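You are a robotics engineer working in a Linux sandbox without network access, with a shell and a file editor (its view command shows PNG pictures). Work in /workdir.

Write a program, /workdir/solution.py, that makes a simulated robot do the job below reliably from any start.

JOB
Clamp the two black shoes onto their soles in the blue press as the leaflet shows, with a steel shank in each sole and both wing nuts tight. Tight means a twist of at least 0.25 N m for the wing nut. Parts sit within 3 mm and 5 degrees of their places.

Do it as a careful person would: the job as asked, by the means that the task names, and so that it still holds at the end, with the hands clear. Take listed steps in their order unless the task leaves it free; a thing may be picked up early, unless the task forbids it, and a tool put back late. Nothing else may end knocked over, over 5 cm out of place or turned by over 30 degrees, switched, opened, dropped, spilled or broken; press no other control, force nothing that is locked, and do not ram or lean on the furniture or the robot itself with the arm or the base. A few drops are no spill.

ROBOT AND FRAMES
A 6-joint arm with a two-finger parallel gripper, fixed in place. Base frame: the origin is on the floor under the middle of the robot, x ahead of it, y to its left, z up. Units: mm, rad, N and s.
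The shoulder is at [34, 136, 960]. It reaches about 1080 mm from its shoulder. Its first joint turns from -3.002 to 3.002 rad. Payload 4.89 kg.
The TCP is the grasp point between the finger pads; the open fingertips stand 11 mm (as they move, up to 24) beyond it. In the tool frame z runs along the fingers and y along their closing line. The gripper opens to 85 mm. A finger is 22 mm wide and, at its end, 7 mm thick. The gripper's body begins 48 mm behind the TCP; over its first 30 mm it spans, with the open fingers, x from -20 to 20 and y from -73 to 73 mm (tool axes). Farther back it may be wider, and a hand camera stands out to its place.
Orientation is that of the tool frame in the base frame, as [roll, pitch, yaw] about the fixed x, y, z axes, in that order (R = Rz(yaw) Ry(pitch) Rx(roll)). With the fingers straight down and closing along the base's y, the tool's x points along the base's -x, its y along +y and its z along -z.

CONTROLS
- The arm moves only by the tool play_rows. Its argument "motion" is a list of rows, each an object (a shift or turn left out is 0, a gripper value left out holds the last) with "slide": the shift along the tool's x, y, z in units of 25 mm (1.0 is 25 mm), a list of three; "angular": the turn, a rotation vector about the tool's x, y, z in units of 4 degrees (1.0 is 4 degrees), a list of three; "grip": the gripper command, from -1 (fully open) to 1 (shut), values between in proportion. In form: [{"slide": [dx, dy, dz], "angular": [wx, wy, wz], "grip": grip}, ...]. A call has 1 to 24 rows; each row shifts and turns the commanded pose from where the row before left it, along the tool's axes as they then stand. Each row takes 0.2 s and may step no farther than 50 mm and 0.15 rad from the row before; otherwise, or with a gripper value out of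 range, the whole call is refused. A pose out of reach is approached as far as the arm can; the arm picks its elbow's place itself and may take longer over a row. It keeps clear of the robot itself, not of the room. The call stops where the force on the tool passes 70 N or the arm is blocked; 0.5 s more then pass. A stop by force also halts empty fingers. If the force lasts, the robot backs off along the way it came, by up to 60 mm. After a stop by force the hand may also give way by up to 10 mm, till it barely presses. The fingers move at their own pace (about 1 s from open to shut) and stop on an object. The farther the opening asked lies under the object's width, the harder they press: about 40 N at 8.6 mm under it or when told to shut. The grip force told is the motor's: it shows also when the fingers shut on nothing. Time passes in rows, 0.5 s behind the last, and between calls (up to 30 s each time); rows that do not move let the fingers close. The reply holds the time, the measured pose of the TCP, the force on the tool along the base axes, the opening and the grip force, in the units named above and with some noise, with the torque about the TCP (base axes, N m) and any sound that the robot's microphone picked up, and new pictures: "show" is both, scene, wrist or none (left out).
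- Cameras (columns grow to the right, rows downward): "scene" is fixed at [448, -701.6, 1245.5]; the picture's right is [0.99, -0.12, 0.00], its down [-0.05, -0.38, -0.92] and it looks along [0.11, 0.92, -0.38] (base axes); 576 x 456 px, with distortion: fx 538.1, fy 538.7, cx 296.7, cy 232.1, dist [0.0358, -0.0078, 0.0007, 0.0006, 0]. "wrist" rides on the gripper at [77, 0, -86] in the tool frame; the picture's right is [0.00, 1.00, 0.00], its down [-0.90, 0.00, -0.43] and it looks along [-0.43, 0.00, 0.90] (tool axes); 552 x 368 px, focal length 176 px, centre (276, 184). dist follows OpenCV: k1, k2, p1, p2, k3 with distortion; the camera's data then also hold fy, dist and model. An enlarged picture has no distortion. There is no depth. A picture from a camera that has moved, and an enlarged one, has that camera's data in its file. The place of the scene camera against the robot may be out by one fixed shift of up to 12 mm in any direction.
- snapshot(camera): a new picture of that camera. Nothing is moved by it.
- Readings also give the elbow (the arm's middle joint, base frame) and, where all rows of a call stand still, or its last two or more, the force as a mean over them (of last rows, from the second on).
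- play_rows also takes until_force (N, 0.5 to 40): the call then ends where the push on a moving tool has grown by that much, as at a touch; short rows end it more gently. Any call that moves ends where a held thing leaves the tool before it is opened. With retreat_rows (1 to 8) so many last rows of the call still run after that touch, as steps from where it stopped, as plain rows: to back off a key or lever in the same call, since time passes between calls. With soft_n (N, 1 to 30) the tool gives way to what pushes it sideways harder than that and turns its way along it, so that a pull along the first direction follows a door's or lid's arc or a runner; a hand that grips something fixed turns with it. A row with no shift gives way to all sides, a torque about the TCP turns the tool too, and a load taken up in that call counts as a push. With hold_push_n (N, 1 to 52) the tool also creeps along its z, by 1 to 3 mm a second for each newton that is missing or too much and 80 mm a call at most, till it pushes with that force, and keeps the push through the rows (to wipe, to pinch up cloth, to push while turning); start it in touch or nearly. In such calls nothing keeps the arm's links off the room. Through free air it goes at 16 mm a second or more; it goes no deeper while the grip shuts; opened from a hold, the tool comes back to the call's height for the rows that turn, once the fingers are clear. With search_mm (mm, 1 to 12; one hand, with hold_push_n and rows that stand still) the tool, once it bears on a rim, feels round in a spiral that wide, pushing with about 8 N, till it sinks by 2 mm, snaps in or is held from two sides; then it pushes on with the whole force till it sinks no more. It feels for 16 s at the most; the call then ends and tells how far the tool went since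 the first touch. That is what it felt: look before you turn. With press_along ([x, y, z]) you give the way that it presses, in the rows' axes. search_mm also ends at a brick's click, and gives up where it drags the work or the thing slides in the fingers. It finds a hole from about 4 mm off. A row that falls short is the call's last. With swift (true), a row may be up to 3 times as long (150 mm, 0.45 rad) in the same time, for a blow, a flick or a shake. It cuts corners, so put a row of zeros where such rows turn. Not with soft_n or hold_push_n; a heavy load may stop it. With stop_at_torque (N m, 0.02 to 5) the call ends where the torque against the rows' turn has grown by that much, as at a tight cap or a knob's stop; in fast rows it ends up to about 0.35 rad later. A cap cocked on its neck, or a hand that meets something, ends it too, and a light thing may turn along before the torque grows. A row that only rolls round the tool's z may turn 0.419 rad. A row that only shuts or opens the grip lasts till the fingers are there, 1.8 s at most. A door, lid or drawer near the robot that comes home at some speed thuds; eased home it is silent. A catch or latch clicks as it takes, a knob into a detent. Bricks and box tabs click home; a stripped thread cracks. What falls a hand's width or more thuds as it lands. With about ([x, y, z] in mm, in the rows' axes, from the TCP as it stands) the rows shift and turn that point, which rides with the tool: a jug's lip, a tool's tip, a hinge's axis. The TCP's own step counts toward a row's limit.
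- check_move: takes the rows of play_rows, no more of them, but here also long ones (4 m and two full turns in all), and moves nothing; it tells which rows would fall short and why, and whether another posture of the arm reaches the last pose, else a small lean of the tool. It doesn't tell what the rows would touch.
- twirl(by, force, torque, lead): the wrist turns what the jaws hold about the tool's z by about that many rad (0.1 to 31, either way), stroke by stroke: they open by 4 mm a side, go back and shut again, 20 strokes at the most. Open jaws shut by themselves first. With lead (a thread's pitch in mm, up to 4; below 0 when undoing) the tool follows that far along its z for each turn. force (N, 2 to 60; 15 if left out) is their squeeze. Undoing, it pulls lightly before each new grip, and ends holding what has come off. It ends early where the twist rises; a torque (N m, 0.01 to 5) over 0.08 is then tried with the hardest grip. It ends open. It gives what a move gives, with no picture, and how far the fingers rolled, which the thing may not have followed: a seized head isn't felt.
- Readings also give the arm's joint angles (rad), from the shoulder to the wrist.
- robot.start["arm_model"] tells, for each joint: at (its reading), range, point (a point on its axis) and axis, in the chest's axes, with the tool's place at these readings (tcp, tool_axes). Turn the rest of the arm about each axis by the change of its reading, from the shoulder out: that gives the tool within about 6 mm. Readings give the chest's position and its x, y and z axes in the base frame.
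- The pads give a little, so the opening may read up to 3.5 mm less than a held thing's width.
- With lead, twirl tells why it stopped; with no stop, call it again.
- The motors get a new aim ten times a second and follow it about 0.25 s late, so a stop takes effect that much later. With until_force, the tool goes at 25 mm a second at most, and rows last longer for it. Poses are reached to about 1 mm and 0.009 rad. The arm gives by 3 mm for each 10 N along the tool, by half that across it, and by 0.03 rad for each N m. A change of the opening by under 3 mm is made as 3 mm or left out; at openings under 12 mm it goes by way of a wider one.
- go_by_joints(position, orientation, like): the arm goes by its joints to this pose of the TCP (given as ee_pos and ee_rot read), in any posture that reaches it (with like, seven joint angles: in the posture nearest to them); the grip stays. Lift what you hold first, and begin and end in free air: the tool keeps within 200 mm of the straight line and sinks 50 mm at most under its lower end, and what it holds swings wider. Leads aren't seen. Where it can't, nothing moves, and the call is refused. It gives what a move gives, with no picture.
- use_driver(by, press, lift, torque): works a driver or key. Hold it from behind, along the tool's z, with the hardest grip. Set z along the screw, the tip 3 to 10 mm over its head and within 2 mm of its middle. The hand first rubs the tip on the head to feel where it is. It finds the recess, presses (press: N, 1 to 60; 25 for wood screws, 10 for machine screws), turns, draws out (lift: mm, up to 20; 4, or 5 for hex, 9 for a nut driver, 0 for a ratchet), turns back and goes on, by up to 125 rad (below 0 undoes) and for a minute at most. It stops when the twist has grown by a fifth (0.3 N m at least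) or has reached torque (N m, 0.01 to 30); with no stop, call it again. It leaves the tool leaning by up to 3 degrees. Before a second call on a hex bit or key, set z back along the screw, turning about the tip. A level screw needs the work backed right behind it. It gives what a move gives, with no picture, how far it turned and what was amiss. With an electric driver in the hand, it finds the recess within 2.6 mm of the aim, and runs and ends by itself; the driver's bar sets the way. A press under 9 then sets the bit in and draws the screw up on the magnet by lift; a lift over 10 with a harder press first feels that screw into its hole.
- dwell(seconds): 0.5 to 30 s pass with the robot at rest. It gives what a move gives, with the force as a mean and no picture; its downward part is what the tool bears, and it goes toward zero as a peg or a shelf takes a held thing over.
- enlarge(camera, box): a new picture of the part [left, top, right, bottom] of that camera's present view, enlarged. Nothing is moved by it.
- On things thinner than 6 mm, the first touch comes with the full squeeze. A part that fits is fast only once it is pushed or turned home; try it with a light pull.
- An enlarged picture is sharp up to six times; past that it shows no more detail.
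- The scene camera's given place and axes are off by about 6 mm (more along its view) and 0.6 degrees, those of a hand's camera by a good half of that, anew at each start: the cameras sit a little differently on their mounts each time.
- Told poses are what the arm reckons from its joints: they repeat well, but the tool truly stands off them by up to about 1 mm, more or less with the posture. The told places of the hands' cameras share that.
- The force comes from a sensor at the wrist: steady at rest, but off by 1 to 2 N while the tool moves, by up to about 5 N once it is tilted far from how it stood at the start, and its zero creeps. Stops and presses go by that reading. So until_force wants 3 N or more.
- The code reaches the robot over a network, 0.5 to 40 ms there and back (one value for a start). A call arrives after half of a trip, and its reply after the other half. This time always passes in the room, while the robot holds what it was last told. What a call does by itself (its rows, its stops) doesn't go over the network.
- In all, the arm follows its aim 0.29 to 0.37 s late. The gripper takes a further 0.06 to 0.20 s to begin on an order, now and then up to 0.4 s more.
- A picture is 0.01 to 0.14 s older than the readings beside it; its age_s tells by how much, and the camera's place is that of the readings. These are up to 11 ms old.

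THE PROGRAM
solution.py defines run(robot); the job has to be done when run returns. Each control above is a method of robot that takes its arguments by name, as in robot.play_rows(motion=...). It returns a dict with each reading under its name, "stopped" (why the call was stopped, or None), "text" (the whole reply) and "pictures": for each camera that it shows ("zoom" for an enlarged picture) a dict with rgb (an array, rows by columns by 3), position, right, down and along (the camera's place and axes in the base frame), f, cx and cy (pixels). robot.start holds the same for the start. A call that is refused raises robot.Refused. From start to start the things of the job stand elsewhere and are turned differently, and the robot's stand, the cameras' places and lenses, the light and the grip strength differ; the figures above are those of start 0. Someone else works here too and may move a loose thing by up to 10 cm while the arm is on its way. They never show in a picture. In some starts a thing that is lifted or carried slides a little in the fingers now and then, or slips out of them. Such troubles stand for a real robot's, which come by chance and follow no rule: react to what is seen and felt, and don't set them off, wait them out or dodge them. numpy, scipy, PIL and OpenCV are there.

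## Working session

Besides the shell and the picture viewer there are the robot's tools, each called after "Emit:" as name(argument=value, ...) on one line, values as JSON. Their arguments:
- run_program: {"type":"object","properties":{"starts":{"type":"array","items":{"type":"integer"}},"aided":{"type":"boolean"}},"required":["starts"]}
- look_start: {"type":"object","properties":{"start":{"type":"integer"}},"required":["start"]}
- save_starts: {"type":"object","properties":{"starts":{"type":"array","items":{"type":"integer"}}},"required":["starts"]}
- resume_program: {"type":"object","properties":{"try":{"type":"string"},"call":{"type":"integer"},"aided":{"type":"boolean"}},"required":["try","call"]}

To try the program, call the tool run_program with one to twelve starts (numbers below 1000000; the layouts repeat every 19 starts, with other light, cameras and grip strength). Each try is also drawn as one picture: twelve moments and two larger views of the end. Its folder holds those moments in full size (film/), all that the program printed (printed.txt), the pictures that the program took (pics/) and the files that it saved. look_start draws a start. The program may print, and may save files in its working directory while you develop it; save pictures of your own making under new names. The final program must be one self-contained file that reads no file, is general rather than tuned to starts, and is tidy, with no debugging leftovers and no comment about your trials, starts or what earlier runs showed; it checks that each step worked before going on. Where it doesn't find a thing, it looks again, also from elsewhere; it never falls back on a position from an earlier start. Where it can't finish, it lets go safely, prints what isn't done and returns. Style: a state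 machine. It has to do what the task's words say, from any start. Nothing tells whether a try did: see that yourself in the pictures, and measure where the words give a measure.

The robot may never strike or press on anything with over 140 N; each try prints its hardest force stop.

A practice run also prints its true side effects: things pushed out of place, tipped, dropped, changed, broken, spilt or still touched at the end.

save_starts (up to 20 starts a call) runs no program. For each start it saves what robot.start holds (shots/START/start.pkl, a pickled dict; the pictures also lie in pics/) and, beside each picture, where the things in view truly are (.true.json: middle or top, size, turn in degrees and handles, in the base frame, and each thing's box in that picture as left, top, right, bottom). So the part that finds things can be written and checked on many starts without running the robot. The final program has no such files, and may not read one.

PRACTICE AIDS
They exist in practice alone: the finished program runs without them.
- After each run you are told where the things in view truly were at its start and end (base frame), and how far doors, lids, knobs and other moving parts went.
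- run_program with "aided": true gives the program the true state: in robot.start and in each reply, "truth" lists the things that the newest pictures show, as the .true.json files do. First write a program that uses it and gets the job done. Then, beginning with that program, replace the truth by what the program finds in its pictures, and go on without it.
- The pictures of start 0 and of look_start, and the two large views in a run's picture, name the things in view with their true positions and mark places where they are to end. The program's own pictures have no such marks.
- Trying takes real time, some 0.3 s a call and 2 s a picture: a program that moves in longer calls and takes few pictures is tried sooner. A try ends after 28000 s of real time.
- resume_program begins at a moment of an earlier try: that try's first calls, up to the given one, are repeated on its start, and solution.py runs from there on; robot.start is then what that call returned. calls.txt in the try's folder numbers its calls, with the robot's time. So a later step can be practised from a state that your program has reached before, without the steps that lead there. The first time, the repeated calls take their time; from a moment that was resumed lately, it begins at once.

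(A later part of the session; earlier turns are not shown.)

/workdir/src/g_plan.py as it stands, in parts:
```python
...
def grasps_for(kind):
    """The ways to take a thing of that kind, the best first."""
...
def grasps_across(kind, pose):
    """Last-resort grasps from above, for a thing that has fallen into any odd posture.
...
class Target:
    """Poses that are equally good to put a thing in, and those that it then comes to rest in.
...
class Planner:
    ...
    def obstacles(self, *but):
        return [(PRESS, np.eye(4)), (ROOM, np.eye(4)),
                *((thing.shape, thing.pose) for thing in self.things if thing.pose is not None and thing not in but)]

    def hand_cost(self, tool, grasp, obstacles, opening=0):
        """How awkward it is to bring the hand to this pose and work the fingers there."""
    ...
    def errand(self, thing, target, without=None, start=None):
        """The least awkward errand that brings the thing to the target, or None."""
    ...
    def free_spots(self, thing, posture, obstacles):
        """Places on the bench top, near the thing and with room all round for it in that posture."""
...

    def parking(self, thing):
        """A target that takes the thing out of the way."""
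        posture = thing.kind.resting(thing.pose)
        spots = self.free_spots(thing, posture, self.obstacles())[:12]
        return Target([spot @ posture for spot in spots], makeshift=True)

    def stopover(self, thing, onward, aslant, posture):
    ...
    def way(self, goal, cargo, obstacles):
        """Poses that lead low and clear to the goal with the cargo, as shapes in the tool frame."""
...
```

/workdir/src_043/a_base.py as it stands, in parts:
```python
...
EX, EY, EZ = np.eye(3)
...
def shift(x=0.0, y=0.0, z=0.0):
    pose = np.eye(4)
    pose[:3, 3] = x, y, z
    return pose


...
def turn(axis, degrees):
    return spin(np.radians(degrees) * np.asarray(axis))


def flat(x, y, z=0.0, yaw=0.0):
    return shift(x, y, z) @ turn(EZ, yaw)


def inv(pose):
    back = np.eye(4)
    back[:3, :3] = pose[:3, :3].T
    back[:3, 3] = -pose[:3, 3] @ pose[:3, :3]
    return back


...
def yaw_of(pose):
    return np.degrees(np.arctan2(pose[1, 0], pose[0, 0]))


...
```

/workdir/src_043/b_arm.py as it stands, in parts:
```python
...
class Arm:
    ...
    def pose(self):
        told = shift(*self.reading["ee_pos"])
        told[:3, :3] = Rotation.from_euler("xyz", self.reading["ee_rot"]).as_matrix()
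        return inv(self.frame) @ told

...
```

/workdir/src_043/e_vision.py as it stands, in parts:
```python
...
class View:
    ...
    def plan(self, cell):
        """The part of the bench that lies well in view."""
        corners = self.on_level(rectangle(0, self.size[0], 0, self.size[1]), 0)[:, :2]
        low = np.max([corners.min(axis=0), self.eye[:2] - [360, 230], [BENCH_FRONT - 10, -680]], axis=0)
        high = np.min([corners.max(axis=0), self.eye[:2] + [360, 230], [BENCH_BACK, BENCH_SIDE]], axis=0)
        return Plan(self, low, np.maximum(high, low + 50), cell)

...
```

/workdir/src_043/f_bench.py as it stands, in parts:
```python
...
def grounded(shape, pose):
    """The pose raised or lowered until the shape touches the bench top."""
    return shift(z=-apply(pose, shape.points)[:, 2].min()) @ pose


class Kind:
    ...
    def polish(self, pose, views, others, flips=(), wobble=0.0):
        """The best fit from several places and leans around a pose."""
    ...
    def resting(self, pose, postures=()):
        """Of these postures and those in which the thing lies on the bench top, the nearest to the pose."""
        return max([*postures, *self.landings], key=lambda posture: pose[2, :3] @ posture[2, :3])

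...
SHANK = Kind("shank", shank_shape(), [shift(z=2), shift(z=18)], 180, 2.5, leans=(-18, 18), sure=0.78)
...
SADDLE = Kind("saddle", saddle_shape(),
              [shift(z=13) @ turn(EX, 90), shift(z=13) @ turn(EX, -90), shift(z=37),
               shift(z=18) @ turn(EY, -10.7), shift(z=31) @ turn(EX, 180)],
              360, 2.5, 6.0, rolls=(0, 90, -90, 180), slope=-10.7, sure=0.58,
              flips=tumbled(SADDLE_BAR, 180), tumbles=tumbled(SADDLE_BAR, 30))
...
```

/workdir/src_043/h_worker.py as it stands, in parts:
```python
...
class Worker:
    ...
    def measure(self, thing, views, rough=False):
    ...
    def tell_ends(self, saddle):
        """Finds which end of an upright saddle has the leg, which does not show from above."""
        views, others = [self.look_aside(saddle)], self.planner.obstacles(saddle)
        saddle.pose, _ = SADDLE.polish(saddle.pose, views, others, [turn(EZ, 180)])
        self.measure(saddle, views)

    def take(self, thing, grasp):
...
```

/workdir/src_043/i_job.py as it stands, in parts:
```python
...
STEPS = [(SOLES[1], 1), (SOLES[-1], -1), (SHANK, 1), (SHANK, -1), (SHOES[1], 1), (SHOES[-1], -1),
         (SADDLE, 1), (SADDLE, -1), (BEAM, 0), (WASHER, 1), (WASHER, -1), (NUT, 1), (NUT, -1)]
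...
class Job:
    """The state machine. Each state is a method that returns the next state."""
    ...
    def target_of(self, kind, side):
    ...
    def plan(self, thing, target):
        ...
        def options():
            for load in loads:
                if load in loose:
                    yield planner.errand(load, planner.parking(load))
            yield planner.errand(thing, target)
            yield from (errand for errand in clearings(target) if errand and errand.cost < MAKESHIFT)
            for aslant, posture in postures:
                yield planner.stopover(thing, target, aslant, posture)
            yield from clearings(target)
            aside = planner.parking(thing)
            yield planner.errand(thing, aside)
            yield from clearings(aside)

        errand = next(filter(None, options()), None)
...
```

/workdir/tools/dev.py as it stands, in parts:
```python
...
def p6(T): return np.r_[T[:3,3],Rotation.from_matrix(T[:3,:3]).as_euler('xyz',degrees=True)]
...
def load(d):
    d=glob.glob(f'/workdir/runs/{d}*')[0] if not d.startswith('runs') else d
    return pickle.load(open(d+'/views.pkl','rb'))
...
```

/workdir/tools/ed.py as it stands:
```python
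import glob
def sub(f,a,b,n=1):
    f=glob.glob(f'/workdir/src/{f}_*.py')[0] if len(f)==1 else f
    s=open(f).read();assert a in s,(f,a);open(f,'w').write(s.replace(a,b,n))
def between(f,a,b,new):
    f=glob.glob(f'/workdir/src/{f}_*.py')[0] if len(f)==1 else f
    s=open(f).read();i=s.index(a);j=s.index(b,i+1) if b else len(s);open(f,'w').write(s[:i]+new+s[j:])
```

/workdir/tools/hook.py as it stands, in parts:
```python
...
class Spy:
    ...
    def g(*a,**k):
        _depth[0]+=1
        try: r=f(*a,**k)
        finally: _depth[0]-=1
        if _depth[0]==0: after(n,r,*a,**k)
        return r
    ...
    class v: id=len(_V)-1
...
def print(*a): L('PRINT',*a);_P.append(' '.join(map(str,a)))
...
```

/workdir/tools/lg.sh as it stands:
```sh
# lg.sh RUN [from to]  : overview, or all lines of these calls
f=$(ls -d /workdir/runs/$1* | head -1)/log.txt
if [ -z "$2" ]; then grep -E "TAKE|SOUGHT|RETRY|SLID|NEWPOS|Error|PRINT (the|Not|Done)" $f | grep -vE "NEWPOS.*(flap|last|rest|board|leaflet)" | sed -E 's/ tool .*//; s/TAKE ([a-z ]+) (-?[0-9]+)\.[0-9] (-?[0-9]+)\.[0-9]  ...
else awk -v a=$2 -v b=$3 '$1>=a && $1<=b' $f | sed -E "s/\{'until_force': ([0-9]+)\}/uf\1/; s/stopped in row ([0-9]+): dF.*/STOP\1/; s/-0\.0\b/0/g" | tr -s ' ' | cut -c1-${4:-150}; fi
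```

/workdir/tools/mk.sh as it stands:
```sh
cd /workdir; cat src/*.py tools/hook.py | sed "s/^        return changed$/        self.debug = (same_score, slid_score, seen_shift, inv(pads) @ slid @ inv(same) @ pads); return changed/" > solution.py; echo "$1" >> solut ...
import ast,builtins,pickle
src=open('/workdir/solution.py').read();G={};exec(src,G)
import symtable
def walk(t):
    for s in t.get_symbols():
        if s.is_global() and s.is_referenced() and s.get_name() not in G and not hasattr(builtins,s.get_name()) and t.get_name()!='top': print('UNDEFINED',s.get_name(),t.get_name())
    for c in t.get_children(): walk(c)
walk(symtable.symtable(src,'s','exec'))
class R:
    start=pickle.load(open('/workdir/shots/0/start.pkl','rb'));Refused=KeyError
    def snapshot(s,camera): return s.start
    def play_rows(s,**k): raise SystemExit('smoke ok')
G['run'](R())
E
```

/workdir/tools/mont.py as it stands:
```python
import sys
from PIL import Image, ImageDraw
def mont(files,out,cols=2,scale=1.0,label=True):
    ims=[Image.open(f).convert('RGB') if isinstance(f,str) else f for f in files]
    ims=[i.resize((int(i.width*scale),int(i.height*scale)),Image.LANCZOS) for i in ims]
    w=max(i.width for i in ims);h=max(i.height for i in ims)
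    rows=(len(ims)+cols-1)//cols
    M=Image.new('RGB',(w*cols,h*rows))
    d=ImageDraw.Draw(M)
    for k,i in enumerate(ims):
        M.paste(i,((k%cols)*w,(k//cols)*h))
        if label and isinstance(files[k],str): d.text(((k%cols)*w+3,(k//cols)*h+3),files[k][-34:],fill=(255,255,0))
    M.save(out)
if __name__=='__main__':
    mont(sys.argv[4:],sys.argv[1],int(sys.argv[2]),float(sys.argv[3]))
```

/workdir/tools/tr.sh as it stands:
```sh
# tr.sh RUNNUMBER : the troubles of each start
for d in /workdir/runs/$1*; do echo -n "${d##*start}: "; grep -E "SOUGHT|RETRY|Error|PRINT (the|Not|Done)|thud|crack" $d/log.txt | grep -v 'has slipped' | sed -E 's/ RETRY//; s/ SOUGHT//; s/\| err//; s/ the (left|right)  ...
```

Emit:
run_program(starts=[315,316,318,321,327,328], aided=true)

```text
start 315: the program ran to its end; ended at 888 s after 540 calls; force stops 0; side effects: none; picture: runs/047_start315/film.png
truly, at the start (base frame, mm): left gum cup sole middle [341.0, 617.0, 746.0], turned 45.0 degrees; left black shoe without sole middle [266.0, 691.0, 777.0], turned 45.0 degrees; press saddle middle [163.0, 751.0, 777.0], turned 65.0 degrees; steel shank middle [130.0, 595.0, 759.0], turned -45.0 degrees; press washer middle [190.0, 536.0, 759.0], turned -45.0 degrees; right gum cup sole middle [705.0, 253.0, 746.0], turned 45.0 degrees; right black shoe without sole middle [779.0, 179.0, 777.0], turned 44.0 degrees; press saddle middle [806.0, 37.0, 759.0], turned 139.0 degrees; steel shank middle [572.0, 139.0, 759.0], turned -49.0 degrees; press washer middle [627.0, 75.0, 759.0], turned -49.0 degrees; press beam middle [342.0, 500.0, 749.0], turned 46.0 degrees; wing nut middle [206.0, 483.0, 759.0], turned 80.0 degrees; wing nut middle [501.0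, 200.0, 751.0], turned -5.0 degrees; right hardware board middle [615.0, 89.0, 752.0], turned -49.0 degrees; right saddle rest middle [817.0, 95.0, 766.0], turned 45.0 degrees; far heel flap of the upper middle [898.0, -68.0, 806.0], turned to -0.0 degrees (shut 110.0, open 0.0)
truly, at the end (base frame, mm): left gum cup sole middle [443.0, 423.0, 768.0], turned 45.0 degrees; left black shoe without sole middle [443.0, 423.0, 806.0], turned 45.0 degrees; press saddle middle [441.0, 423.0, 828.0], turned 45.0 degrees; press washer middle [190.0, 536.0, 759.0], turned -45.0 degrees; right gum cup sole middle [512.0, 355.0, 768.0], turned 45.0 degrees; right black shoe without sole middle [512.0, 355.0, 806.0], turned 45.0 degrees; press saddle middle [512.0, 353.0, 828.0], turned 45.0 degrees; press washer middle [627.0, 75.0, 759.0], turned -49.0 degrees; press beam middle [342.0, 500.0, 749.0], turned 46.0 degrees; wing nut middle [206.0, 483.0, 759.0], turned 80.0 degrees; wing nut middle [501.0, 200.0, 751.0], turned -5.0 degrees; leaflet middle [638.0, 550.0, 873.0], turned -45.0 degrees; left hardware board middle [177.0, 548.0, 752.0], turned -45.0 degrees
truly, parts that move: far heel flap of the upper turns from 110 (shut) to 0 (open) degrees: -0 at the start, -0 to -0 on the way, -0 at the end; heel end flap of the upper turns from 110 (shut) to 0 (open) degrees: -0 at the start, -0 to -0 on the way, -0 at the end
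5 Not done: the left wing nut is not tight; the right wing nut is not tight

start 316: the program ran to its end; ended at 1053 s after 595 calls; force stops 0; side effects: none; picture: runs/047_start316/film.png
truly, at the start (base frame, mm): left gum cup sole middle [412.0, 617.0, 746.0], turned 45.0 degrees; left black shoe without sole middle [337.0, 700.0, 777.0], turned 48.0 degrees; press saddle middle [268.0, 751.0, 777.0], turned 47.0 degrees; steel shank middle [202.0, 592.0, 759.0], turned -51.0 degrees; press washer middle [256.0, 527.0, 759.0], turned -51.0 degrees; right gum cup sole middle [776.0, 253.0, 746.0], turned 45.0 degrees; right black shoe without sole middle [889.0, 213.0, 777.0], turned 43.0 degrees; press saddle middle [912.0, 69.0, 777.0], turned 51.0 degrees; steel shank middle [632.0, 147.0, 759.0], turned -45.0 degrees; press washer middle [691.0, 87.0, 759.0], turned -45.0 degrees; press beam middle [420.0, 509.0, 749.0], turned 45.0 degrees; wing nut middle [393.0, 624.0, 757.0], turned -166.0 degrees; wing nut middle [818.0, 299.0, 757.0], turned -154.0 degrees; right hardware board middle [679.0, 100.0, 752.0], turned -45.0 degrees
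truly, at the end (base frame, mm): left gum cup sole middle [514.0, 423.0, 768.0], turned 45.0 degrees; left black shoe without sole middle [513.0, 423.0, 806.0], turned 45.0 degrees; press saddle middle [511.0, 422.0, 828.0], turned 45.0 degrees; press washer middle [256.0, 527.0, 759.0], turned -51.0 degrees; right gum cup sole middle [583.0, 355.0, 768.0], turned 45.0 degrees; right black shoe without sole middle [582.0, 354.0, 806.0], turned 46.0 degrees; press saddle middle [582.0, 352.0, 828.0], turned 45.0 degrees; press washer middle [691.0, 87.0, 759.0], turned -45.0 degrees; press beam middle [420.0, 509.0, 749.0], turned 45.0 degrees; wing nut middle [138.0, 686.0, 751.0], turned 135.0 degrees; wing nut middle [718.0, 305.0, 751.0], turned -135.0 degrees; leaflet middle [709.0, 550.0, 873.0], turned -45.0 degrees; left hardware board middle [244.0, 541.0, 752.0], turned -51.0 degrees
truly, parts that move: far heel flap of the upper turns from 110 (shut) to 0 (open) degrees: -0 at the start, -0 to -0 on the way, -0 at the end; near heel flap of the upper turns from 110 (shut) to 0 (open) degrees: -0 at the start, -0 to -0 on the way, -0 at the end; heel end flap of the upper turns from 110 (shut) to 0 (open) degrees: -0 at the start, -0 to -0 on the way, -0 at the end
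5 Not done: the left wing nut is not tight; the right wing nut is not tight

start 318: the program ran to its end; ended at 1847 s after 850 calls; force stops 0; side effects: none; picture: runs/047_start318/film.png
truly, at the start (base frame, mm): left gum cup sole middle [266.0, 694.0, 746.0], turned 46.0 degrees; left black shoe without sole middle [223.0, 797.0, 777.0], turned 44.0 degrees; press saddle middle [40.0, 792.0, 777.0], turned 44.0 degrees; steel shank middle [37.0, 665.0, 759.0], turned -38.0 degrees; press washer middle [103.0, 614.0, 759.0], turned -38.0 degrees; right gum cup sole middle [634.0, 323.0, 746.0], turned 45.0 degrees; right black shoe without sole middle [719.0, 257.0, 777.0], turned 46.0 degrees; press saddle middle [836.0, 186.0, 756.0], turned -125.0 degrees; steel shank middle [509.0, 191.0, 759.0], turned -47.0 degrees; press washer middle [567.0, 130.0, 759.0], turned -47.0 degrees; press beam middle [278.0, 580.0, 749.0], turned 45.0 degrees; wing nut middle [276.0, 714.0, 757.0], turned 123.0 degrees; wing nut middle [504.0, 300.0, 751.0], turned 134.0 degrees; right hardware board middle [554.0, 143.0, 752.0], turned -47.0 degrees
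truly, at the end (base frame, mm): left gum cup sole middle [372.0, 494.0, 768.0], turned 45.0 degrees; left black shoe without sole middle [372.0, 494.0, 806.0], turned 45.0 degrees; press saddle middle [221.0, 814.0, 756.0], turned 46.0 degrees; press washer middle [103.0, 614.0, 759.0], turned -38.0 degrees; right gum cup sole middle [442.0, 425.0, 768.0], turned 45.0 degrees; right black shoe without sole middle [442.0, 426.0, 806.0], turned 45.0 degrees; press saddle middle [836.0, 186.0, 756.0], turned -125.0 degrees; press washer middle [567.0, 130.0, 759.0], turned -47.0 degrees; press beam middle [278.0, 580.0, 749.0], turned 45.0 degrees; wing nut middle [166.0, 869.0, 751.0], turned 135.0 degrees; wing nut middle [504.0, 300.0, 751.0], turned 134.0 degrees; leaflet middle [567.0, 620.0, 873.0], turned -45.0 degrees; left hardware board middle [89.0, 625.0, 752.0], turned -38.0 degrees; left saddle rest middle [41.0, 793.0, 766.0], turned 44.0 degrees
truly, parts that move: far heel flap of the upper turns from 110 (shut) to 0 (open) degrees: -0 at the start, -0 to -0 on the way, -0 at the end; near heel flap of the upper turns from 110 (shut) to 0 (open) degrees: -0 at the start, -0 to -0 on the way, -0 at the end; heel end flap of the upper turns from 110 (shut) to 0 (open) degrees: -0 at the start, -0 to -0 on the way, -0 at the end
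18 Not done: the left saddle is not in place; the right saddle is not in place; the left wing nut is no

start 321: the program ran to its end; ended at 1088 s after 476 calls; force stops 0; side effects: none; picture: runs/047_start321/film.png
truly, at the start (base frame, mm): left gum cup sole middle [225.0, 661.0, 746.0], turned 46.0 degrees; left black shoe without sole middle [190.0, 768.0, 777.0], turned 45.0 degrees; press saddle middle [93.0, 824.0, 777.0], turned 32.0 degrees; steel shank middle [7.0, 635.0, 759.0], turned -49.0 degrees; press washer middle [62.0, 572.0, 759.0], turned -49.0 degrees; right gum cup sole middle [599.0, 288.0, 746.0], turned 45.0 degrees; right black shoe without sole middle [673.0, 209.0, 777.0], turned 44.0 degrees; press saddle middle [719.0, 94.0, 777.0], turned 40.0 degrees; steel shank middle [451.0, 179.0, 759.0], turned -44.0 degrees; press washer middle [511.0, 121.0, 759.0], turned -44.0 degrees; press beam middle [243.0, 545.0, 749.0], turned 45.0 degrees; wing nut middle [-60.0, 719.0, 751.0], turned 75.0 degrees; wing nut middle [630.0, 299.0, 757.0], turned -148.0 degrees; right hardware board middle [498.0, 134.0, 752.0], turned -44.0 degrees; right saddle rest middle [720.0, 95.0, 766.0], turned 40.0 degrees; far heel flap of the upper middle [792.0, -32.0, 806.0], turned to -0.0 degrees (shut 110.0, open 0.0)
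truly, at the end (base frame, mm): left gum cup sole middle [337.0, 459.0, 768.0], turned 45.0 degrees; left black shoe without sole middle [190.0, 768.0, 777.0], turned 45.0 degrees; press saddle middle [93.0, 824.0, 777.0], turned 32.0 degrees; steel shank middle [7.0, 635.0, 759.0], turned -49.0 degrees; press washer middle [62.0, 572.0, 759.0], turned -49.0 degrees; right gum cup sole middle [406.0, 390.0, 768.0], turned 46.0 degrees; right black shoe without sole middle [673.0, 209.0, 777.0], turned 44.0 degrees; press saddle middle [719.0, 94.0, 777.0], turned 40.0 degrees; steel shank middle [395.0, 326.0, 772.0], turned -12.0 degrees; press washer middle [511.0, 121.0, 759.0], turned -44.0 degrees; press beam middle [243.0, 545.0, 749.0], turned 45.0 degrees; wing nut middle [-60.0, 719.0, 751.0], turned 75.0 degrees; wing nut middle [541.0, 339.0, 751.0], turned -135.0 degrees; right hardware board middle [498.0, 134.0, 752.0], turned -44.0 degrees; leaflet middle [532.0, 585.0, 873.0], turned -45.0 degrees; right saddle rest middle [720.0, 95.0, 766.0], turned 40.0 degrees
truly, parts that move: far heel flap of the upper turns from 110 (shut) to 0 (open) degrees: -0 at the start, -0 to -0 on the way, -0 at the end; heel end flap of the upper turns from 110 (shut) to 0 (open) degrees: -0 at the start, -0 to -0 on the way, -0 at the end
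17 Not done: the left shank is not in place; the right shank is not in place; the left shoe is not in p

start 327: the program ran to its end; ended at 1219 s after 714 calls; force stops 0; side effects: none; picture: runs/047_start327/film.png
truly, at the start (base frame, mm): left gum cup sole middle [270.0, 546.0, 746.0], turned 45.0 degrees; left black shoe without sole middle [192.0, 618.0, 777.0], turned 43.0 degrees; press saddle middle [36.0, 701.0, 752.0], turned 41.0 degrees; steel shank middle [60.0, 524.0, 759.0], turned -45.0 degrees; press washer middle [119.0, 465.0, 759.0], turned -45.0 degrees; right gum cup sole middle [634.0, 182.0, 746.0], turned 45.0 degrees; right black shoe without sole middle [712.0, 112.0, 777.0], turned 41.0 degrees; press saddle middle [822.0, 61.0, 752.0], turned 53.0 degrees; steel shank middle [534.0, 45.0, 759.0], turned -45.0 degrees; press washer middle [593.0, -15.0, 759.0], turned -45.0 degrees; press beam middle [278.0, 439.0, 749.0], turned 45.0 degrees; wing nut middle [57.0, 453.0, 751.0], turned 159.0 degrees; wing nut middle [453.0, 86.0, 751.0], turned -11.0 degrees; leaflet middle [567.0, 479.0, 873.0], turned -45.0 degrees; right hardware board middle [581.0, -2.0, 752.0], turned -45.0 degrees
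truly, at the end (base frame, mm): left gum cup sole middle [373.0, 353.0, 768.0], turned 45.0 degrees; left black shoe without sole middle [373.0, 352.0, 806.0], turned 45.0 degrees; press saddle middle [373.0, 351.0, 828.0], turned 45.0 degrees; press washer middle [119.0, 465.0, 759.0], turned -45.0 degrees; right gum cup sole middle [443.0, 284.0, 768.0], turned 46.0 degrees; right black shoe without sole middle [442.0, 284.0, 806.0], turned 46.0 degrees; press saddle middle [441.0, 282.0, 828.0], turned 45.0 degrees; press washer middle [593.0, -15.0, 759.0], turned -45.0 degrees; press beam middle [278.0, 439.0, 749.0], turned 45.0 degrees; wing nut middle [57.0, 453.0, 751.0], turned 159.0 degrees; wing nut middle [453.0, 86.0, 751.0], turned -11.0 degrees; leaflet middle [567.0, 479.0, 873.0], turned -45.0 degrees; left hardware board middle [106.0, 478.0, 752.0], turned -45.0 degrees
truly, parts that move: heel end flap of the upper turns from 110 (shut) to 0 (open) degrees: -0 at the start, -0 to -0 on the way, -0 at the end; far heel flap of the upper turns from 110 (shut) to 0 (open) degrees: -0 at the start, -0 to -0 on the way, -0 at the end
6 Not done: the left wing nut is not tight; the right wing nut is not tight

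start 328: the program ran to its end; ended at 1276 s after 740 calls; force stops 0; side effects: none; picture: runs/047_start328/film.png
truly, at the start (base frame, mm): left gum cup sole middle [341.0, 758.0, 746.0], turned 45.0 degrees; left black shoe without sole middle [266.0, 833.0, 777.0], turned 45.0 degrees; press saddle middle [231.0, 950.0, 758.0], turned 5.0 degrees; steel shank middle [130.0, 736.0, 759.0], turned -45.0 degrees; press washer middle [190.0, 677.0, 759.0], turned -45.0 degrees; right gum cup sole middle [705.0, 394.0, 746.0], turned 45.0 degrees; right black shoe without sole middle [796.0, 331.0, 777.0], turned 46.0 degrees; press saddle middle [855.0, 223.0, 752.0], turned 34.0 degrees; steel shank middle [594.0, 243.0, 759.0], turned -44.0 degrees; press washer middle [654.0, 184.0, 759.0], turned -44.0 degrees; press beam middle [345.0, 642.0, 749.0], turned 46.0 degrees; wing nut middle [97.0, 885.0, 751.0], turned -152.0 degrees; wing nut middle [651.0, 454.0, 751.0], turned 98.0 degrees; left hardware board middle [177.0, 690.0, 752.0], turned -45.0 degrees
truly, at the end (base frame, mm): left gum cup sole middle [443.0, 564.0, 768.0], turned 45.0 degrees; left black shoe without sole middle [443.0, 564.0, 806.0], turned 44.0 degrees; press saddle middle [442.0, 564.0, 828.0], turned 45.0 degrees; press washer middle [190.0, 677.0, 759.0], turned -45.0 degrees; right gum cup sole middle [512.0, 496.0, 768.0], turned 45.0 degrees; right black shoe without sole middle [512.0, 496.0, 806.0], turned 45.0 degrees; press saddle middle [512.0, 494.0, 828.0], turned 45.0 degrees; press washer middle [654.0, 184.0, 759.0], turned -44.0 degrees; press beam middle [345.0, 642.0, 749.0], turned 46.0 degrees; wing nut middle [97.0, 885.0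, 751.0], turned -152.0 degrees; wing nut middle [651.0, 454.0, 751.0], turned 98.0 degrees; leaflet middle [638.0, 691.0, 873.0], turned -45.0 degrees; left hardware board middle [177.0, 690.0, 752.0], turned -45.0 degrees
truly, parts that move: heel end flap of the upper turns from 110 (shut) to 0 (open) degrees: -0 at the start, -0 to -0 on the way, -0 at the end; far heel flap of the upper turns from 110 (shut) to 0 (open) degrees: -0 at the start, -0 to -0 on the way, -0 at the end
6 Not done: the left wing nut is not tight; the right wing nut is not tight
```

```bash
cd /workdir; cp tools/final_042.py solution.py; bash tools/tr.sh 047 | cut -c1-900; grep TAKE runs/047_start318/log.txt | grep saddle | cut -c1-105 | head -12
```

```text
315: 258 drill wall 100.4 535.8 14.9 -0.0 -10.7 0.4 16.1;315 drill wall 84.7 536.6 14.9 -0.0 -10.7 -4.0 16.1;332 no clear way;354 saddle [102 340 16] true ([101, 341, 16], 10) found 10 [ 0.1 -0.3 -1.1] -0.3 ;446 drill wall 99.8 -529.8 14.9 0.0 -10.7 1.5 23.8;540 Not done: left wing nut is not tight; right wing nut is not tight;
316: 304 drill wall 111.6 535.8 14.9 -0.0 -10.7 3.1 16.1;338 saddle is not where it should be;355 saddle [110 533 41] true ([112, 536, 17], 10) found 10 [-0.4 0.1 -0.3] 0.2 ;390 drill wall 95.2 523.8 14.9 0.0 -10.7 -174.4 25;489 drill wall -1.1 -530.9 14.9 -0.0 -10.7 4.5 25;595 Not done: left wing nut is not tight; right wing nut is not tight;
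318: 300 drill wall 36.9 530.4 14.9 0.0 -10.7 2.1 25;356 drill wall 116.9 528.9 14.9 0.0 -10.7 -4.5 16.1;418 saddle is not where it should be;435 saddle [117 378 41] true ([120, 382, 16], 10) found 10 [-0.2 -0.2 0.2] 0.1 ;447 saddle is not where it should be;464 saddle [117 378 41] true ([120, 382, 16], 10) found 10 [-0.2 -0.1 0.1] 0.0 ;476 saddle is not where it should be;493 saddle [117 378 41] true ([120, 382, 16], 10) found 10 [-0.2 -0.1 0.1] -0.0 ;505 saddle is not where it should be;522 saddle [117 378 41] true ([120, 382, 16], 10) found 10 [-0.2 -0.1 0.9] -0.0 ;534 saddle is not where it should be;551 saddle [117 378 41] true ([120, 382, 16], 10) found 10 [-0.4 -0.1 0.3] 0.1 ;563 saddle is not where it should be;580 saddle [118 378 41] true ([120, 382, 16], 10) found 10 [-0.1 0. 0.4] 0.0 ;592 saddle is not where it should be;609 saddle [117 378 41] true ([120, 382, 16], 10) found 
321: 148 thud;167 shank [-58 -58 173] true ([-67, -80, 35], 180) found 1 [ 0.1 -0. 0.5] -0.3 ;218 shank [-52 -41 82] true ([-53, -86, 32], 27) found 27 [-0.1 -0.8 0.4] -0.0 ;235 shank cannot be taken as it lies;252 shank [-53 -86 31] true ([-53, -86, 32], 27) found 28 [-0.3 -0.4 0.1] 0.0 ;252 shank cannot be taken as it lies;269 shank [-53 -86 31] true ([-53, -86, 32], 27) found 27 [-0.2 -0.5 0.3] 0.0 ;269 shank cannot be taken as it lies;286 shank [-53 -86 31] true ([-53, -86, 32], 27) found 27 [-0.4 -0.6 0.8] 0.1 ;286 shank cannot be taken as it lies;303 shank [-53 -86 32] true ([-53, -86, 32], 27) found 27 [-0.3 -0.7 -0.3] 0.0 ;303 shank cannot be taken as it lies;320 shank [-53 -86 31] true ([-53, -86, 32], 27) found 27 [-0.3 -0.7 0.6] 0.0 ;320 shank cannot be taken as it lies;337 shank [-53 -86 31] true ([-53, -86, 32], 27) found 27 [-0.2 -0.7 0.6] 0.0 ;337 shank cannot be taken as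 
327: 159 fingers missed shank;384 drill wall 95.7 526.7 14.9 0.0 -10.7 175.7 25;440 drill wall 35.8 530.6 14.9 0.0 -10.7 177.7 25;581 drill wall 17.0 -525.8 14.9 0.0 -10.7 -177.8 25;611 saddle is not where it should be;628 saddle [ 17 -526 15] true ([19, -528, 12], 90) found 90 [-0.7 -0.6 0.1] -0.4 ;714 Not done: left wing nut is not tight; right wing nut is not tight;
328:  86 sole is not where it should be;105 sole [ 63 -258 0] true ([141, -265, 6], 0) found 0 [-0.1 0.7 0.1] -0.1 ;413 drill wall 123.8 531.5 14.9 0.0 -10.7 -175.7 25;469 drill wall 101.3 528.3 14.9 0.0 -10.7 -178.7 25;608 drill wall 14.9 -530.4 14.9 0.0 -10.7 175.9 25;638 saddle is not where it should be;655 saddle [ 15 -530 15] true ([17, -531, 12], 90) found 90 [-0.3 0.1 0.5] 0.4 ;740 Not done: left wing nut is not tight; right wing nut is not tight;
300 TAKE saddle -24.8 494.1 37.8 0.8 0.2 -1.0 tool -10.8 487.0 74.4 25.8 0.2 -1.0 w 25 cpu 129
328 TAKE saddle 36.5 530.4 15.4 0.0 -10.7 2.4 tool 43.7 524.3 54.2 25.0 -10.7 2.4 w 25 cpu 175
356 TAKE saddle 80.1 383.8 15.3 0.0 -10.7 1.1 tool 155.2 363.9 27.8 14.1 40.1 -79.7 w 16.1 cpu 180
384 TAKE saddle 116.5 527.9 15.5 0.0 -10.7 -4.8 tool 130.5 519.3 57.8 24.8 7.5 3.6 w 25 cpu 217
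412 TAKE saddle 119.7 381.9 14.6 0.0 -10.7 0.7 tool 125.9 382.0 56.9 0.0 -10.7 0.7 w 23.8 cpu 219
441 TAKE saddle 119.3 381.9 16.1 1.6 -10.2 1.1 tool 131.7 381.0 61.4 1.6 4.8 1.5 w 23.8 cpu 278
470 TAKE saddle 119.3 381.2 15.9 0.0 -10.7 0.9 tool 119.1 381.2 59.0 0.0 -25.7 0.9 w 23.8 cpu 337
499 TAKE saddle 119.3 382.2 16.3 1.9 -10.2 1.1 tool 137.8 381.2 60.6 1.9 -10.2 1.1 w 23.8 cpu 411
528 TAKE saddle 119.6 381.6 15.3 0.0 -10.7 0.9 tool 114.1 381.5 55.3 0.0 -10.7 0.9 w 23.8 cpu 478
557 TAKE saddle 119.3 382.7 15.0 2.3 -10.2 1.0 tool 143.5 381.4 62.4 2.3 4.7 1.6 w 23.8 cpu 544
586 TAKE saddle 119.5 382.5 15.4 2.1 -10.3 0.9 tool 120.0 380.9 58.6 2.1 4.7 1.4 w 23.8 cpu 613
615 TAKE saddle 119.1 382.1 15.9 1.7 -10.3 0.9 tool 113.4 380.7 58.2 2.2 -40.2 -0.2 w 23.8 cpu 669
```

```bash
cd /workdir; export OMP_NUM_THREADS=1; bash tools/lg.sh 047_start318 412 418 150; bash tools/lg.sh 047_start316 333 338 150; bash tools/lg.sh 047_start321 178 200 125 | grep -v "==" | tail -16; cat tools/sv.py | head -12
```

```text
412 #151 settle saddle v [92] 119.7 381.9 14.6 0.0 -10.7 0.7 s=0.80 | err [-0. 0.4 -0.8] -0.2 tilt 10
412 == CHOOSE cpu 219 
412 == FETCH cpu 219 
412 TAKE saddle 119.7 381.9 14.6 0.0 -10.7 0.7 tool 125.9 382.0 56.9 0.0 -10.7 0.7 w 23.8 cpu 219
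415 #153 settle saddle v [93] 117.4 377.9 41.1 29.0 -10.5 0.8 s=0.91 | err [-2.3 -3.7 25.6] -0.1 tilt 10
418 #154 polish saddle v [94] 115.1 375.0 39.8 26.5 -5.2 0.5 s=0.15 | err [-4.5 -6.6 24.4] -0.4 tilt 10
418 #155 settle saddle v [94] 116.2 373.1 42.1 22.8 -8.6 0.8 s=0.14 | err [-3.5 -8.5 26.7] -0.2 tilt 10
418 RETRY the saddle is not where it should be
418 PRINT FETCH: the saddle is not where it should be
418 == RECOVER cpu 220 
335 #161 settle saddle v [76] 110.4 532.5 41.1 29.4 -10.3 3.2 s=0.87 | err [-1.3 -3.2 24.5] 0.2 tilt 10
338 #162 polish saddle v [77] 107.7 530.8 37.7 21.5 -10.1 4.5 s=0.26 | err [-4. -5. 21.2] 1.5 tilt 10
338 #163 settle saddle v [77] 107.8 531.4 38.3 24.1 -10.5 1.2 s=0.25 | err [-3.9 -4.3 21.8] -1.8 tilt 10
338 RETRY the saddle is not where it should be
338 PRINT FETCH: the saddle is not where it should be
338 == RECOVER cpu 268 
178 #88 settle sole v [43] 0.5 49.0 22.3 0.0 0 -0.1 s=0.81 | err [ 0.4 -0.7 0.3] -0.1 tilt 0
184 #90 settle shank v [45] -66.8 -80.3 34.4 0 0.0 113.7 s=0.90 | err [0.2 0. 0.6] -0.3 tilt 180
184 TAKE shank -66.8 -80.3 34.4 0 0.0 113.7 tool -78.5 -53.7 59.9 0.0 0 -66.3 w 12.6 cpu 102
187 #92 settle shank v [46] -66.6 -80.0 34.3 0.0 0 113.8 s=0.78 | err [0.4 0.4 0.6] -0.3 tilt 180
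188 play -78.1 -53.7 130.0 0.2 0.0 -66.2 w 24.5 ff 0.1 F [ 0.2 -1.1 0.2] M [0.14, 0.03, -0.01] 
189 play uf10 -78.2 -53.9 84.6 0.1 0.0 -66.2 w 24.5 ff 0.0 F [ 0.8 -0.9 0.1] M [0.13, 0.13, 0.0] 
191 #93 settle shank v [47] -66.7 -80.1 34.2 0.0 0.0 113.8 s=0.72 | err [0.3 0.3 0.5] -0.3 tilt 180
192 play uf6 -78.5 -53.9 57.5 0.2 0.0 -66.2 w 24.5 ff 0.0 F [ 1. -1. -0.] M [0.14, 0.13, 0.0] 
194 #94 settle shank v [48] -66.8 -80.0 34.2 0.0 0.0 113.8 s=0.70 | err [0.2 0.3 0.5] -0.3 tilt 180
195 play -78.5 -53.9 57.5 0.2 0.0 -66.2 w 12.4 ff 23.6 F [ 0.7 -0.9 0.1] M [0.09, 0.09, 0.0] 
198 #95 held 0.91 0.1 [-0.1 0.0 0.1 0 -0.1 0.0] shank v [49] -66.9 -80.0 63.7 0.0 0.0 113.8 s=0.90 | err [0.1 0.4 0. ] -0.2 t
199 play -72.3 -20.9 105.6 -0.3 -0.1 -45.7 w 0.0 ff 19.4 F [-0.3 -1.1 -0.1] M [0.16, -0.04, -0.01] stopped in row 4: the held
200 RETRY the shank has slipped out of the fingers
200 PRINT PLACE: the shank has slipped out of the fingers
# sv.py RUN cols width items..   item: N (fit number), vN (plain view), N:V (fit N drawn in view V), aV (all things in view V)
exec(open('/workdir/tools/dev.py').read())
V,F=load(sys.argv[1]);cols=int(sys.argv[2]);w=int(sys.argv[3]);ims=[]
for a in sys.argv[4:]:
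    if a[0]=='v': vi=int(a[1:]);it=[]
    elif a[0]=='a': vi=int(a[1:]);it=[(k.shape,T) for k,T in zip(ON_BENCH,V[vi]['things']) if T is not None]
    else:
        n,si,T,ids=F[int(a.split(':')[0])];vi=int(a.split(':')[1]) if ':' in a else ids[-1];it=[(ON_BENCH[si].shape if si>=0 else PRESS,T)]
    im=overlay(mkview(V[vi]),it,w/552,crop=False);cv2.putText(im,a,(3,12),0,.45,(255,255,0));ims.append(im)
show(ims,cols)
```

```bash
cd /workdir; export OMP_NUM_THREADS=1; python3 - <<'E'
exec(open('tools/ed.py').read())
sub('h','''        saddle.pose, _ = SADDLE.polish(saddle.pose, views, others, [turn(EZ, 180)])
        self.measure(saddle, views)
''','''        seen, _ = SADDLE.polish(saddle.pose, views, others, [turn(EZ, 180)])
        if seen[:3, 0] @ saddle.pose[:3, 0] < 0:
            saddle.pose = saddle.pose @ turn(EZ, 180)
''')
sub('g','''    def parking(self, thing):
        """A target that takes the thing out of the way."""
        posture = thing.kind.resting(thing.pose)
        spots = self.free_spots(thing, posture, self.obstacles())[:12]
        return Target([spot @ posture for spot in spots], makeshift=True)
''','''    def parking(self, thing, leaning=False):
        """A target that takes the thing out of the way. It is let go level, or leaning as it does now."""
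        posture = released = thing.kind.resting(thing.pose)
        if leaning:
            released = grounded(thing.shape, inv(flat(*thing.pose[:3, 3], yaw_of(thing.pose))) @ thing.pose)
        spots = self.free_spots(thing, posture, self.obstacles())[:12]
        return Target([spot @ released for spot in spots], outcomes=[spot @ posture for spot in spots], makeshift=True)
''')
sub('i','''            yield planner.errand(thing, aside)
''','''            yield planner.errand(thing, aside)
            yield planner.errand(thing, planner.parking(thing, leaning=True))
''')
E
python3 - <<'E'
exec(open('/workdir/tools/dev.py').read())
V,F=load('047_start321');i=[k for k,v in enumerate(V) if v['call']<=235][-1];v=V[i];print(i,[k for k,v in enumerate(V) if v['call']>200][0])
class R: start=pickle.load(open('/workdir/shots/17/start.pkl','rb'))
j=Job(R);j.arm.frame=v['frame']
for t,p in zip(j.things,v['things']): t.pose=p
for st in STEPS[:2]: j.placed[st]=[t for t in j.things if t.kind is st[0]][0]
t=[t for t in j.things if t.kind is SHANK and abs(t.pose[1,3])<150][0];print(p6(t.pose));tg=j.target_of(SHANK,1)
obs=j.planner.obstacles(t)
print([(round(g.cost),p6(t.pose@g.pose@turn(EY,180)).round().tolist()) for g in itertools.chain(grasps_for(SHANK),grasps_across(SHANK,t.pose)) if j.planner.hand_cost(t.pose@g.pose,g,obs)<np.inf][:8])
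e=j.plan(t,tg);print(e.target is tg,e.grasp.cost,p6(t.pose@e.grasp.pose@turn(EY,180)),p6(e.goal),p6(e.grasp.pose@shift(z=24.5)))
E
```

```text
60 50
[-52.96 -86.29  31.21 -13.64 -23.16 123.01]
[(196, [-58.0, -79.0, 56.0, -0.0, 22.0, 123.0]), (196, [-58.0, -79.0, 56.0, 0.0, -22.0, -57.0]), (198, [-66.0, -67.0, 59.0, -0.0, 22.0, 123.0]), (200, [-66.0, -67.0, 62.0, -0.0, 22.0, 123.0]), (198, [-66.0, -67.0, 59.0, 0.0, -22.0, -57.0]), (200, [-66.0, -67.0, 62.0, 0.0, -22.0, -57.0]), (201, [-73.0, -56.0, 65.0, -0.0, 22.0, 123.0]), (203, [-73.0, -56.0, 68.0, -0.0, 22.0, 123.0])]
False 199.95 [-65.58 -67.35  62.11   0.   -22.   -56.99] [ -20.   -220.     15.68  -13.64  -23.16  180.  ] [  15.7    -0.26    2.19 -161.01   43.56   13.34]
```

```bash
cd /workdir; export OMP_NUM_THREADS=1; python3 tools/rs.py 047_start321:60 047_start318:92 > /tmp/rs.txt; echo "del STEPS[7:];Job.tighten=lambda j:State.FINISH" >> /tmp/rs.txt; bash tools/mk.sh "$(cat /tmp/rs.txt)" 2>&1 | tail -1
```

```text
smoke ok
047_start321 234
047_start318 411
```

Emit:
resume_program(try="047_start321", call=234, aided=true)

```text
start 321: the program ran to its end; ended at 776 s after 256 calls; force stops 0; side effects: none; picture: runs/048_start321/film.png
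truly, at the start (base frame, mm): left gum cup sole middle [225.0, 661.0, 746.0], turned 46.0 degrees; left black shoe without sole middle [190.0, 768.0, 777.0], turned 45.0 degrees; press saddle middle [93.0, 824.0, 777.0], turned 32.0 degrees; steel shank middle [7.0, 635.0, 759.0], turned -49.0 degrees; press washer middle [62.0, 572.0, 759.0], turned -49.0 degrees; right gum cup sole middle [599.0, 288.0, 746.0], turned 45.0 degrees; right black shoe without sole middle [673.0, 209.0, 777.0], turned 44.0 degrees; press saddle middle [719.0, 94.0, 777.0], turned 40.0 degrees; steel shank middle [451.0, 179.0, 759.0], turned -44.0 degrees; press washer middle [511.0, 121.0, 759.0], turned -44.0 degrees; press beam middle [243.0, 545.0, 749.0], turned 45.0 degrees; wing nut middle [-60.0, 719.0, 751.0], turned 75.0 degrees; wing nut middle [630.0, 299.0, 757.0], turned -148.0 degrees; right hardware board middle [498.0, 134.0, 752.0], turned -44.0 degrees; right saddle rest middle [720.0, 95.0, 766.0], turned 40.0 degrees; far heel flap of the upper middle [792.0, -32.0, 806.0], turned to -0.0 degrees (shut 110.0, open 0.0)
truly, at the end (base frame, mm): left gum cup sole middle [337.0, 459.0, 768.0], turned 45.0 degrees; left black shoe without sole middle [337.0, 459.0, 806.0], turned 45.0 degrees; press saddle middle [336.0, 459.0, 828.0], turned 45.0 degrees; press washer middle [62.0, 572.0, 759.0], turned -49.0 degrees; right gum cup sole middle [406.0, 390.0, 768.0], turned 46.0 degrees; right black shoe without sole middle [406.0, 391.0, 806.0], turned 46.0 degrees; press saddle middle [719.0, 94.0, 777.0], turned 40.0 degrees; press washer middle [511.0, 121.0, 759.0], turned -44.0 degrees; press beam middle [243.0, 545.0, 749.0], turned 45.0 degrees;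 wing nut middle [-60.0, 719.0, 751.0], turned 75.0 degrees; wing nut middle [541.0, 339.0, 751.0], turned -135.0 degrees; leaflet middle [532.0, 585.0, 873.0], turned -45.0 degrees; right hardware board middle [498.0, 134.0, 752.0], turned -44.0 degrees
truly, parts that move: far heel flap of the upper turns from 110 (shut) to 0 (open) degrees: -0 at the start, -0 to -0 on the way, -0 at the end
2 Not done: the left wing nut is not tight; the right wing nut is not tight
```

Emit:
resume_program(try="047_start318", call=411, aided=true)

```text
start 318: the program ran to its end; ended at 839 s after 92 calls; force stops 0; side effects: none; picture: runs/049_start318/film.png
truly, at the start (base frame, mm): left gum cup sole middle [266.0, 694.0, 746.0], turned 46.0 degrees; left black shoe without sole middle [223.0, 797.0, 777.0], turned 44.0 degrees; press saddle middle [40.0, 792.0, 777.0], turned 44.0 degrees; steel shank middle [37.0, 665.0, 759.0], turned -38.0 degrees; press washer middle [103.0, 614.0, 759.0], turned -38.0 degrees; right gum cup sole middle [634.0, 323.0, 746.0], turned 45.0 degrees; right black shoe without sole middle [719.0, 257.0, 777.0], turned 46.0 degrees; press saddle middle [836.0, 186.0, 756.0], turned -125.0 degrees; steel shank middle [509.0, 191.0, 759.0], turned -47.0 degrees; press washer middle [567.0, 130.0, 759.0], turned -47.0 degrees; press beam middle [278.0, 580.0, 749.0], turned 45.0 degrees; wing nut middle [276.0, 714.0, 757.0], turned 123.0 degrees; wing nut middle [504.0, 300.0, 751.0], turned 134.0 degrees; right hardware board middle [554.0, 143.0, 752.0], turned -47.0 degrees
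truly, at the end (base frame, mm): left gum cup sole middle [372.0, 494.0, 768.0], turned 45.0 degrees; left black shoe without sole middle [372.0, 494.0, 806.0], turned 45.0 degrees; press saddle middle [370.0, 494.0, 828.0], turned 45.0 degrees; press washer middle [103.0, 614.0, 759.0], turned -38.0 degrees; right gum cup sole middle [442.0, 425.0, 768.0], turned 45.0 degrees; right black shoe without sole middle [442.0, 426.0, 806.0], turned 45.0 degrees; press saddle middle [836.0, 186.0, 756.0], turned -125.0 degrees; press washer middle [567.0, 130.0, 759.0], turned -47.0 degrees; press beam middle [278.0, 580.0, 749.0], turned 45.0 degrees; wing nut middle [166.0, 869.0, 751.0], turned 135.0 degrees; wing nut middle [504.0, 300.0, 751.0], turned 134.0 degrees; leaflet middle [567.0, 620.0, 873.0], turned -45.0 degrees; right hardware board middle [554.0, 143.0, 752.0], turned -47.0 degrees
truly, parts that move: far heel flap of the upper turns from 110 (shut) to 0 (open) degrees: -0 at the start, -0 to -0 on the way, -0 at the end; near heel flap of the upper turns from 110 (shut) to 0 (open) degrees: -0 at the start, -0 to -0 on the way, -0 at the end
2 Not done: the left wing nut is not tight; the right wing nut is not tight
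```

```bash
cd /workdir; cat src/*.py > solution.py; cp solution.py tools/final_050.py; awk 'length>120{print FNR}' solution.py; grep -n "pickle\|open(\|truth\|debug" solution.py; python3 -c "import ast;ast.parse(open('solution.py').read());print('ok')"
```

```text
ok
```

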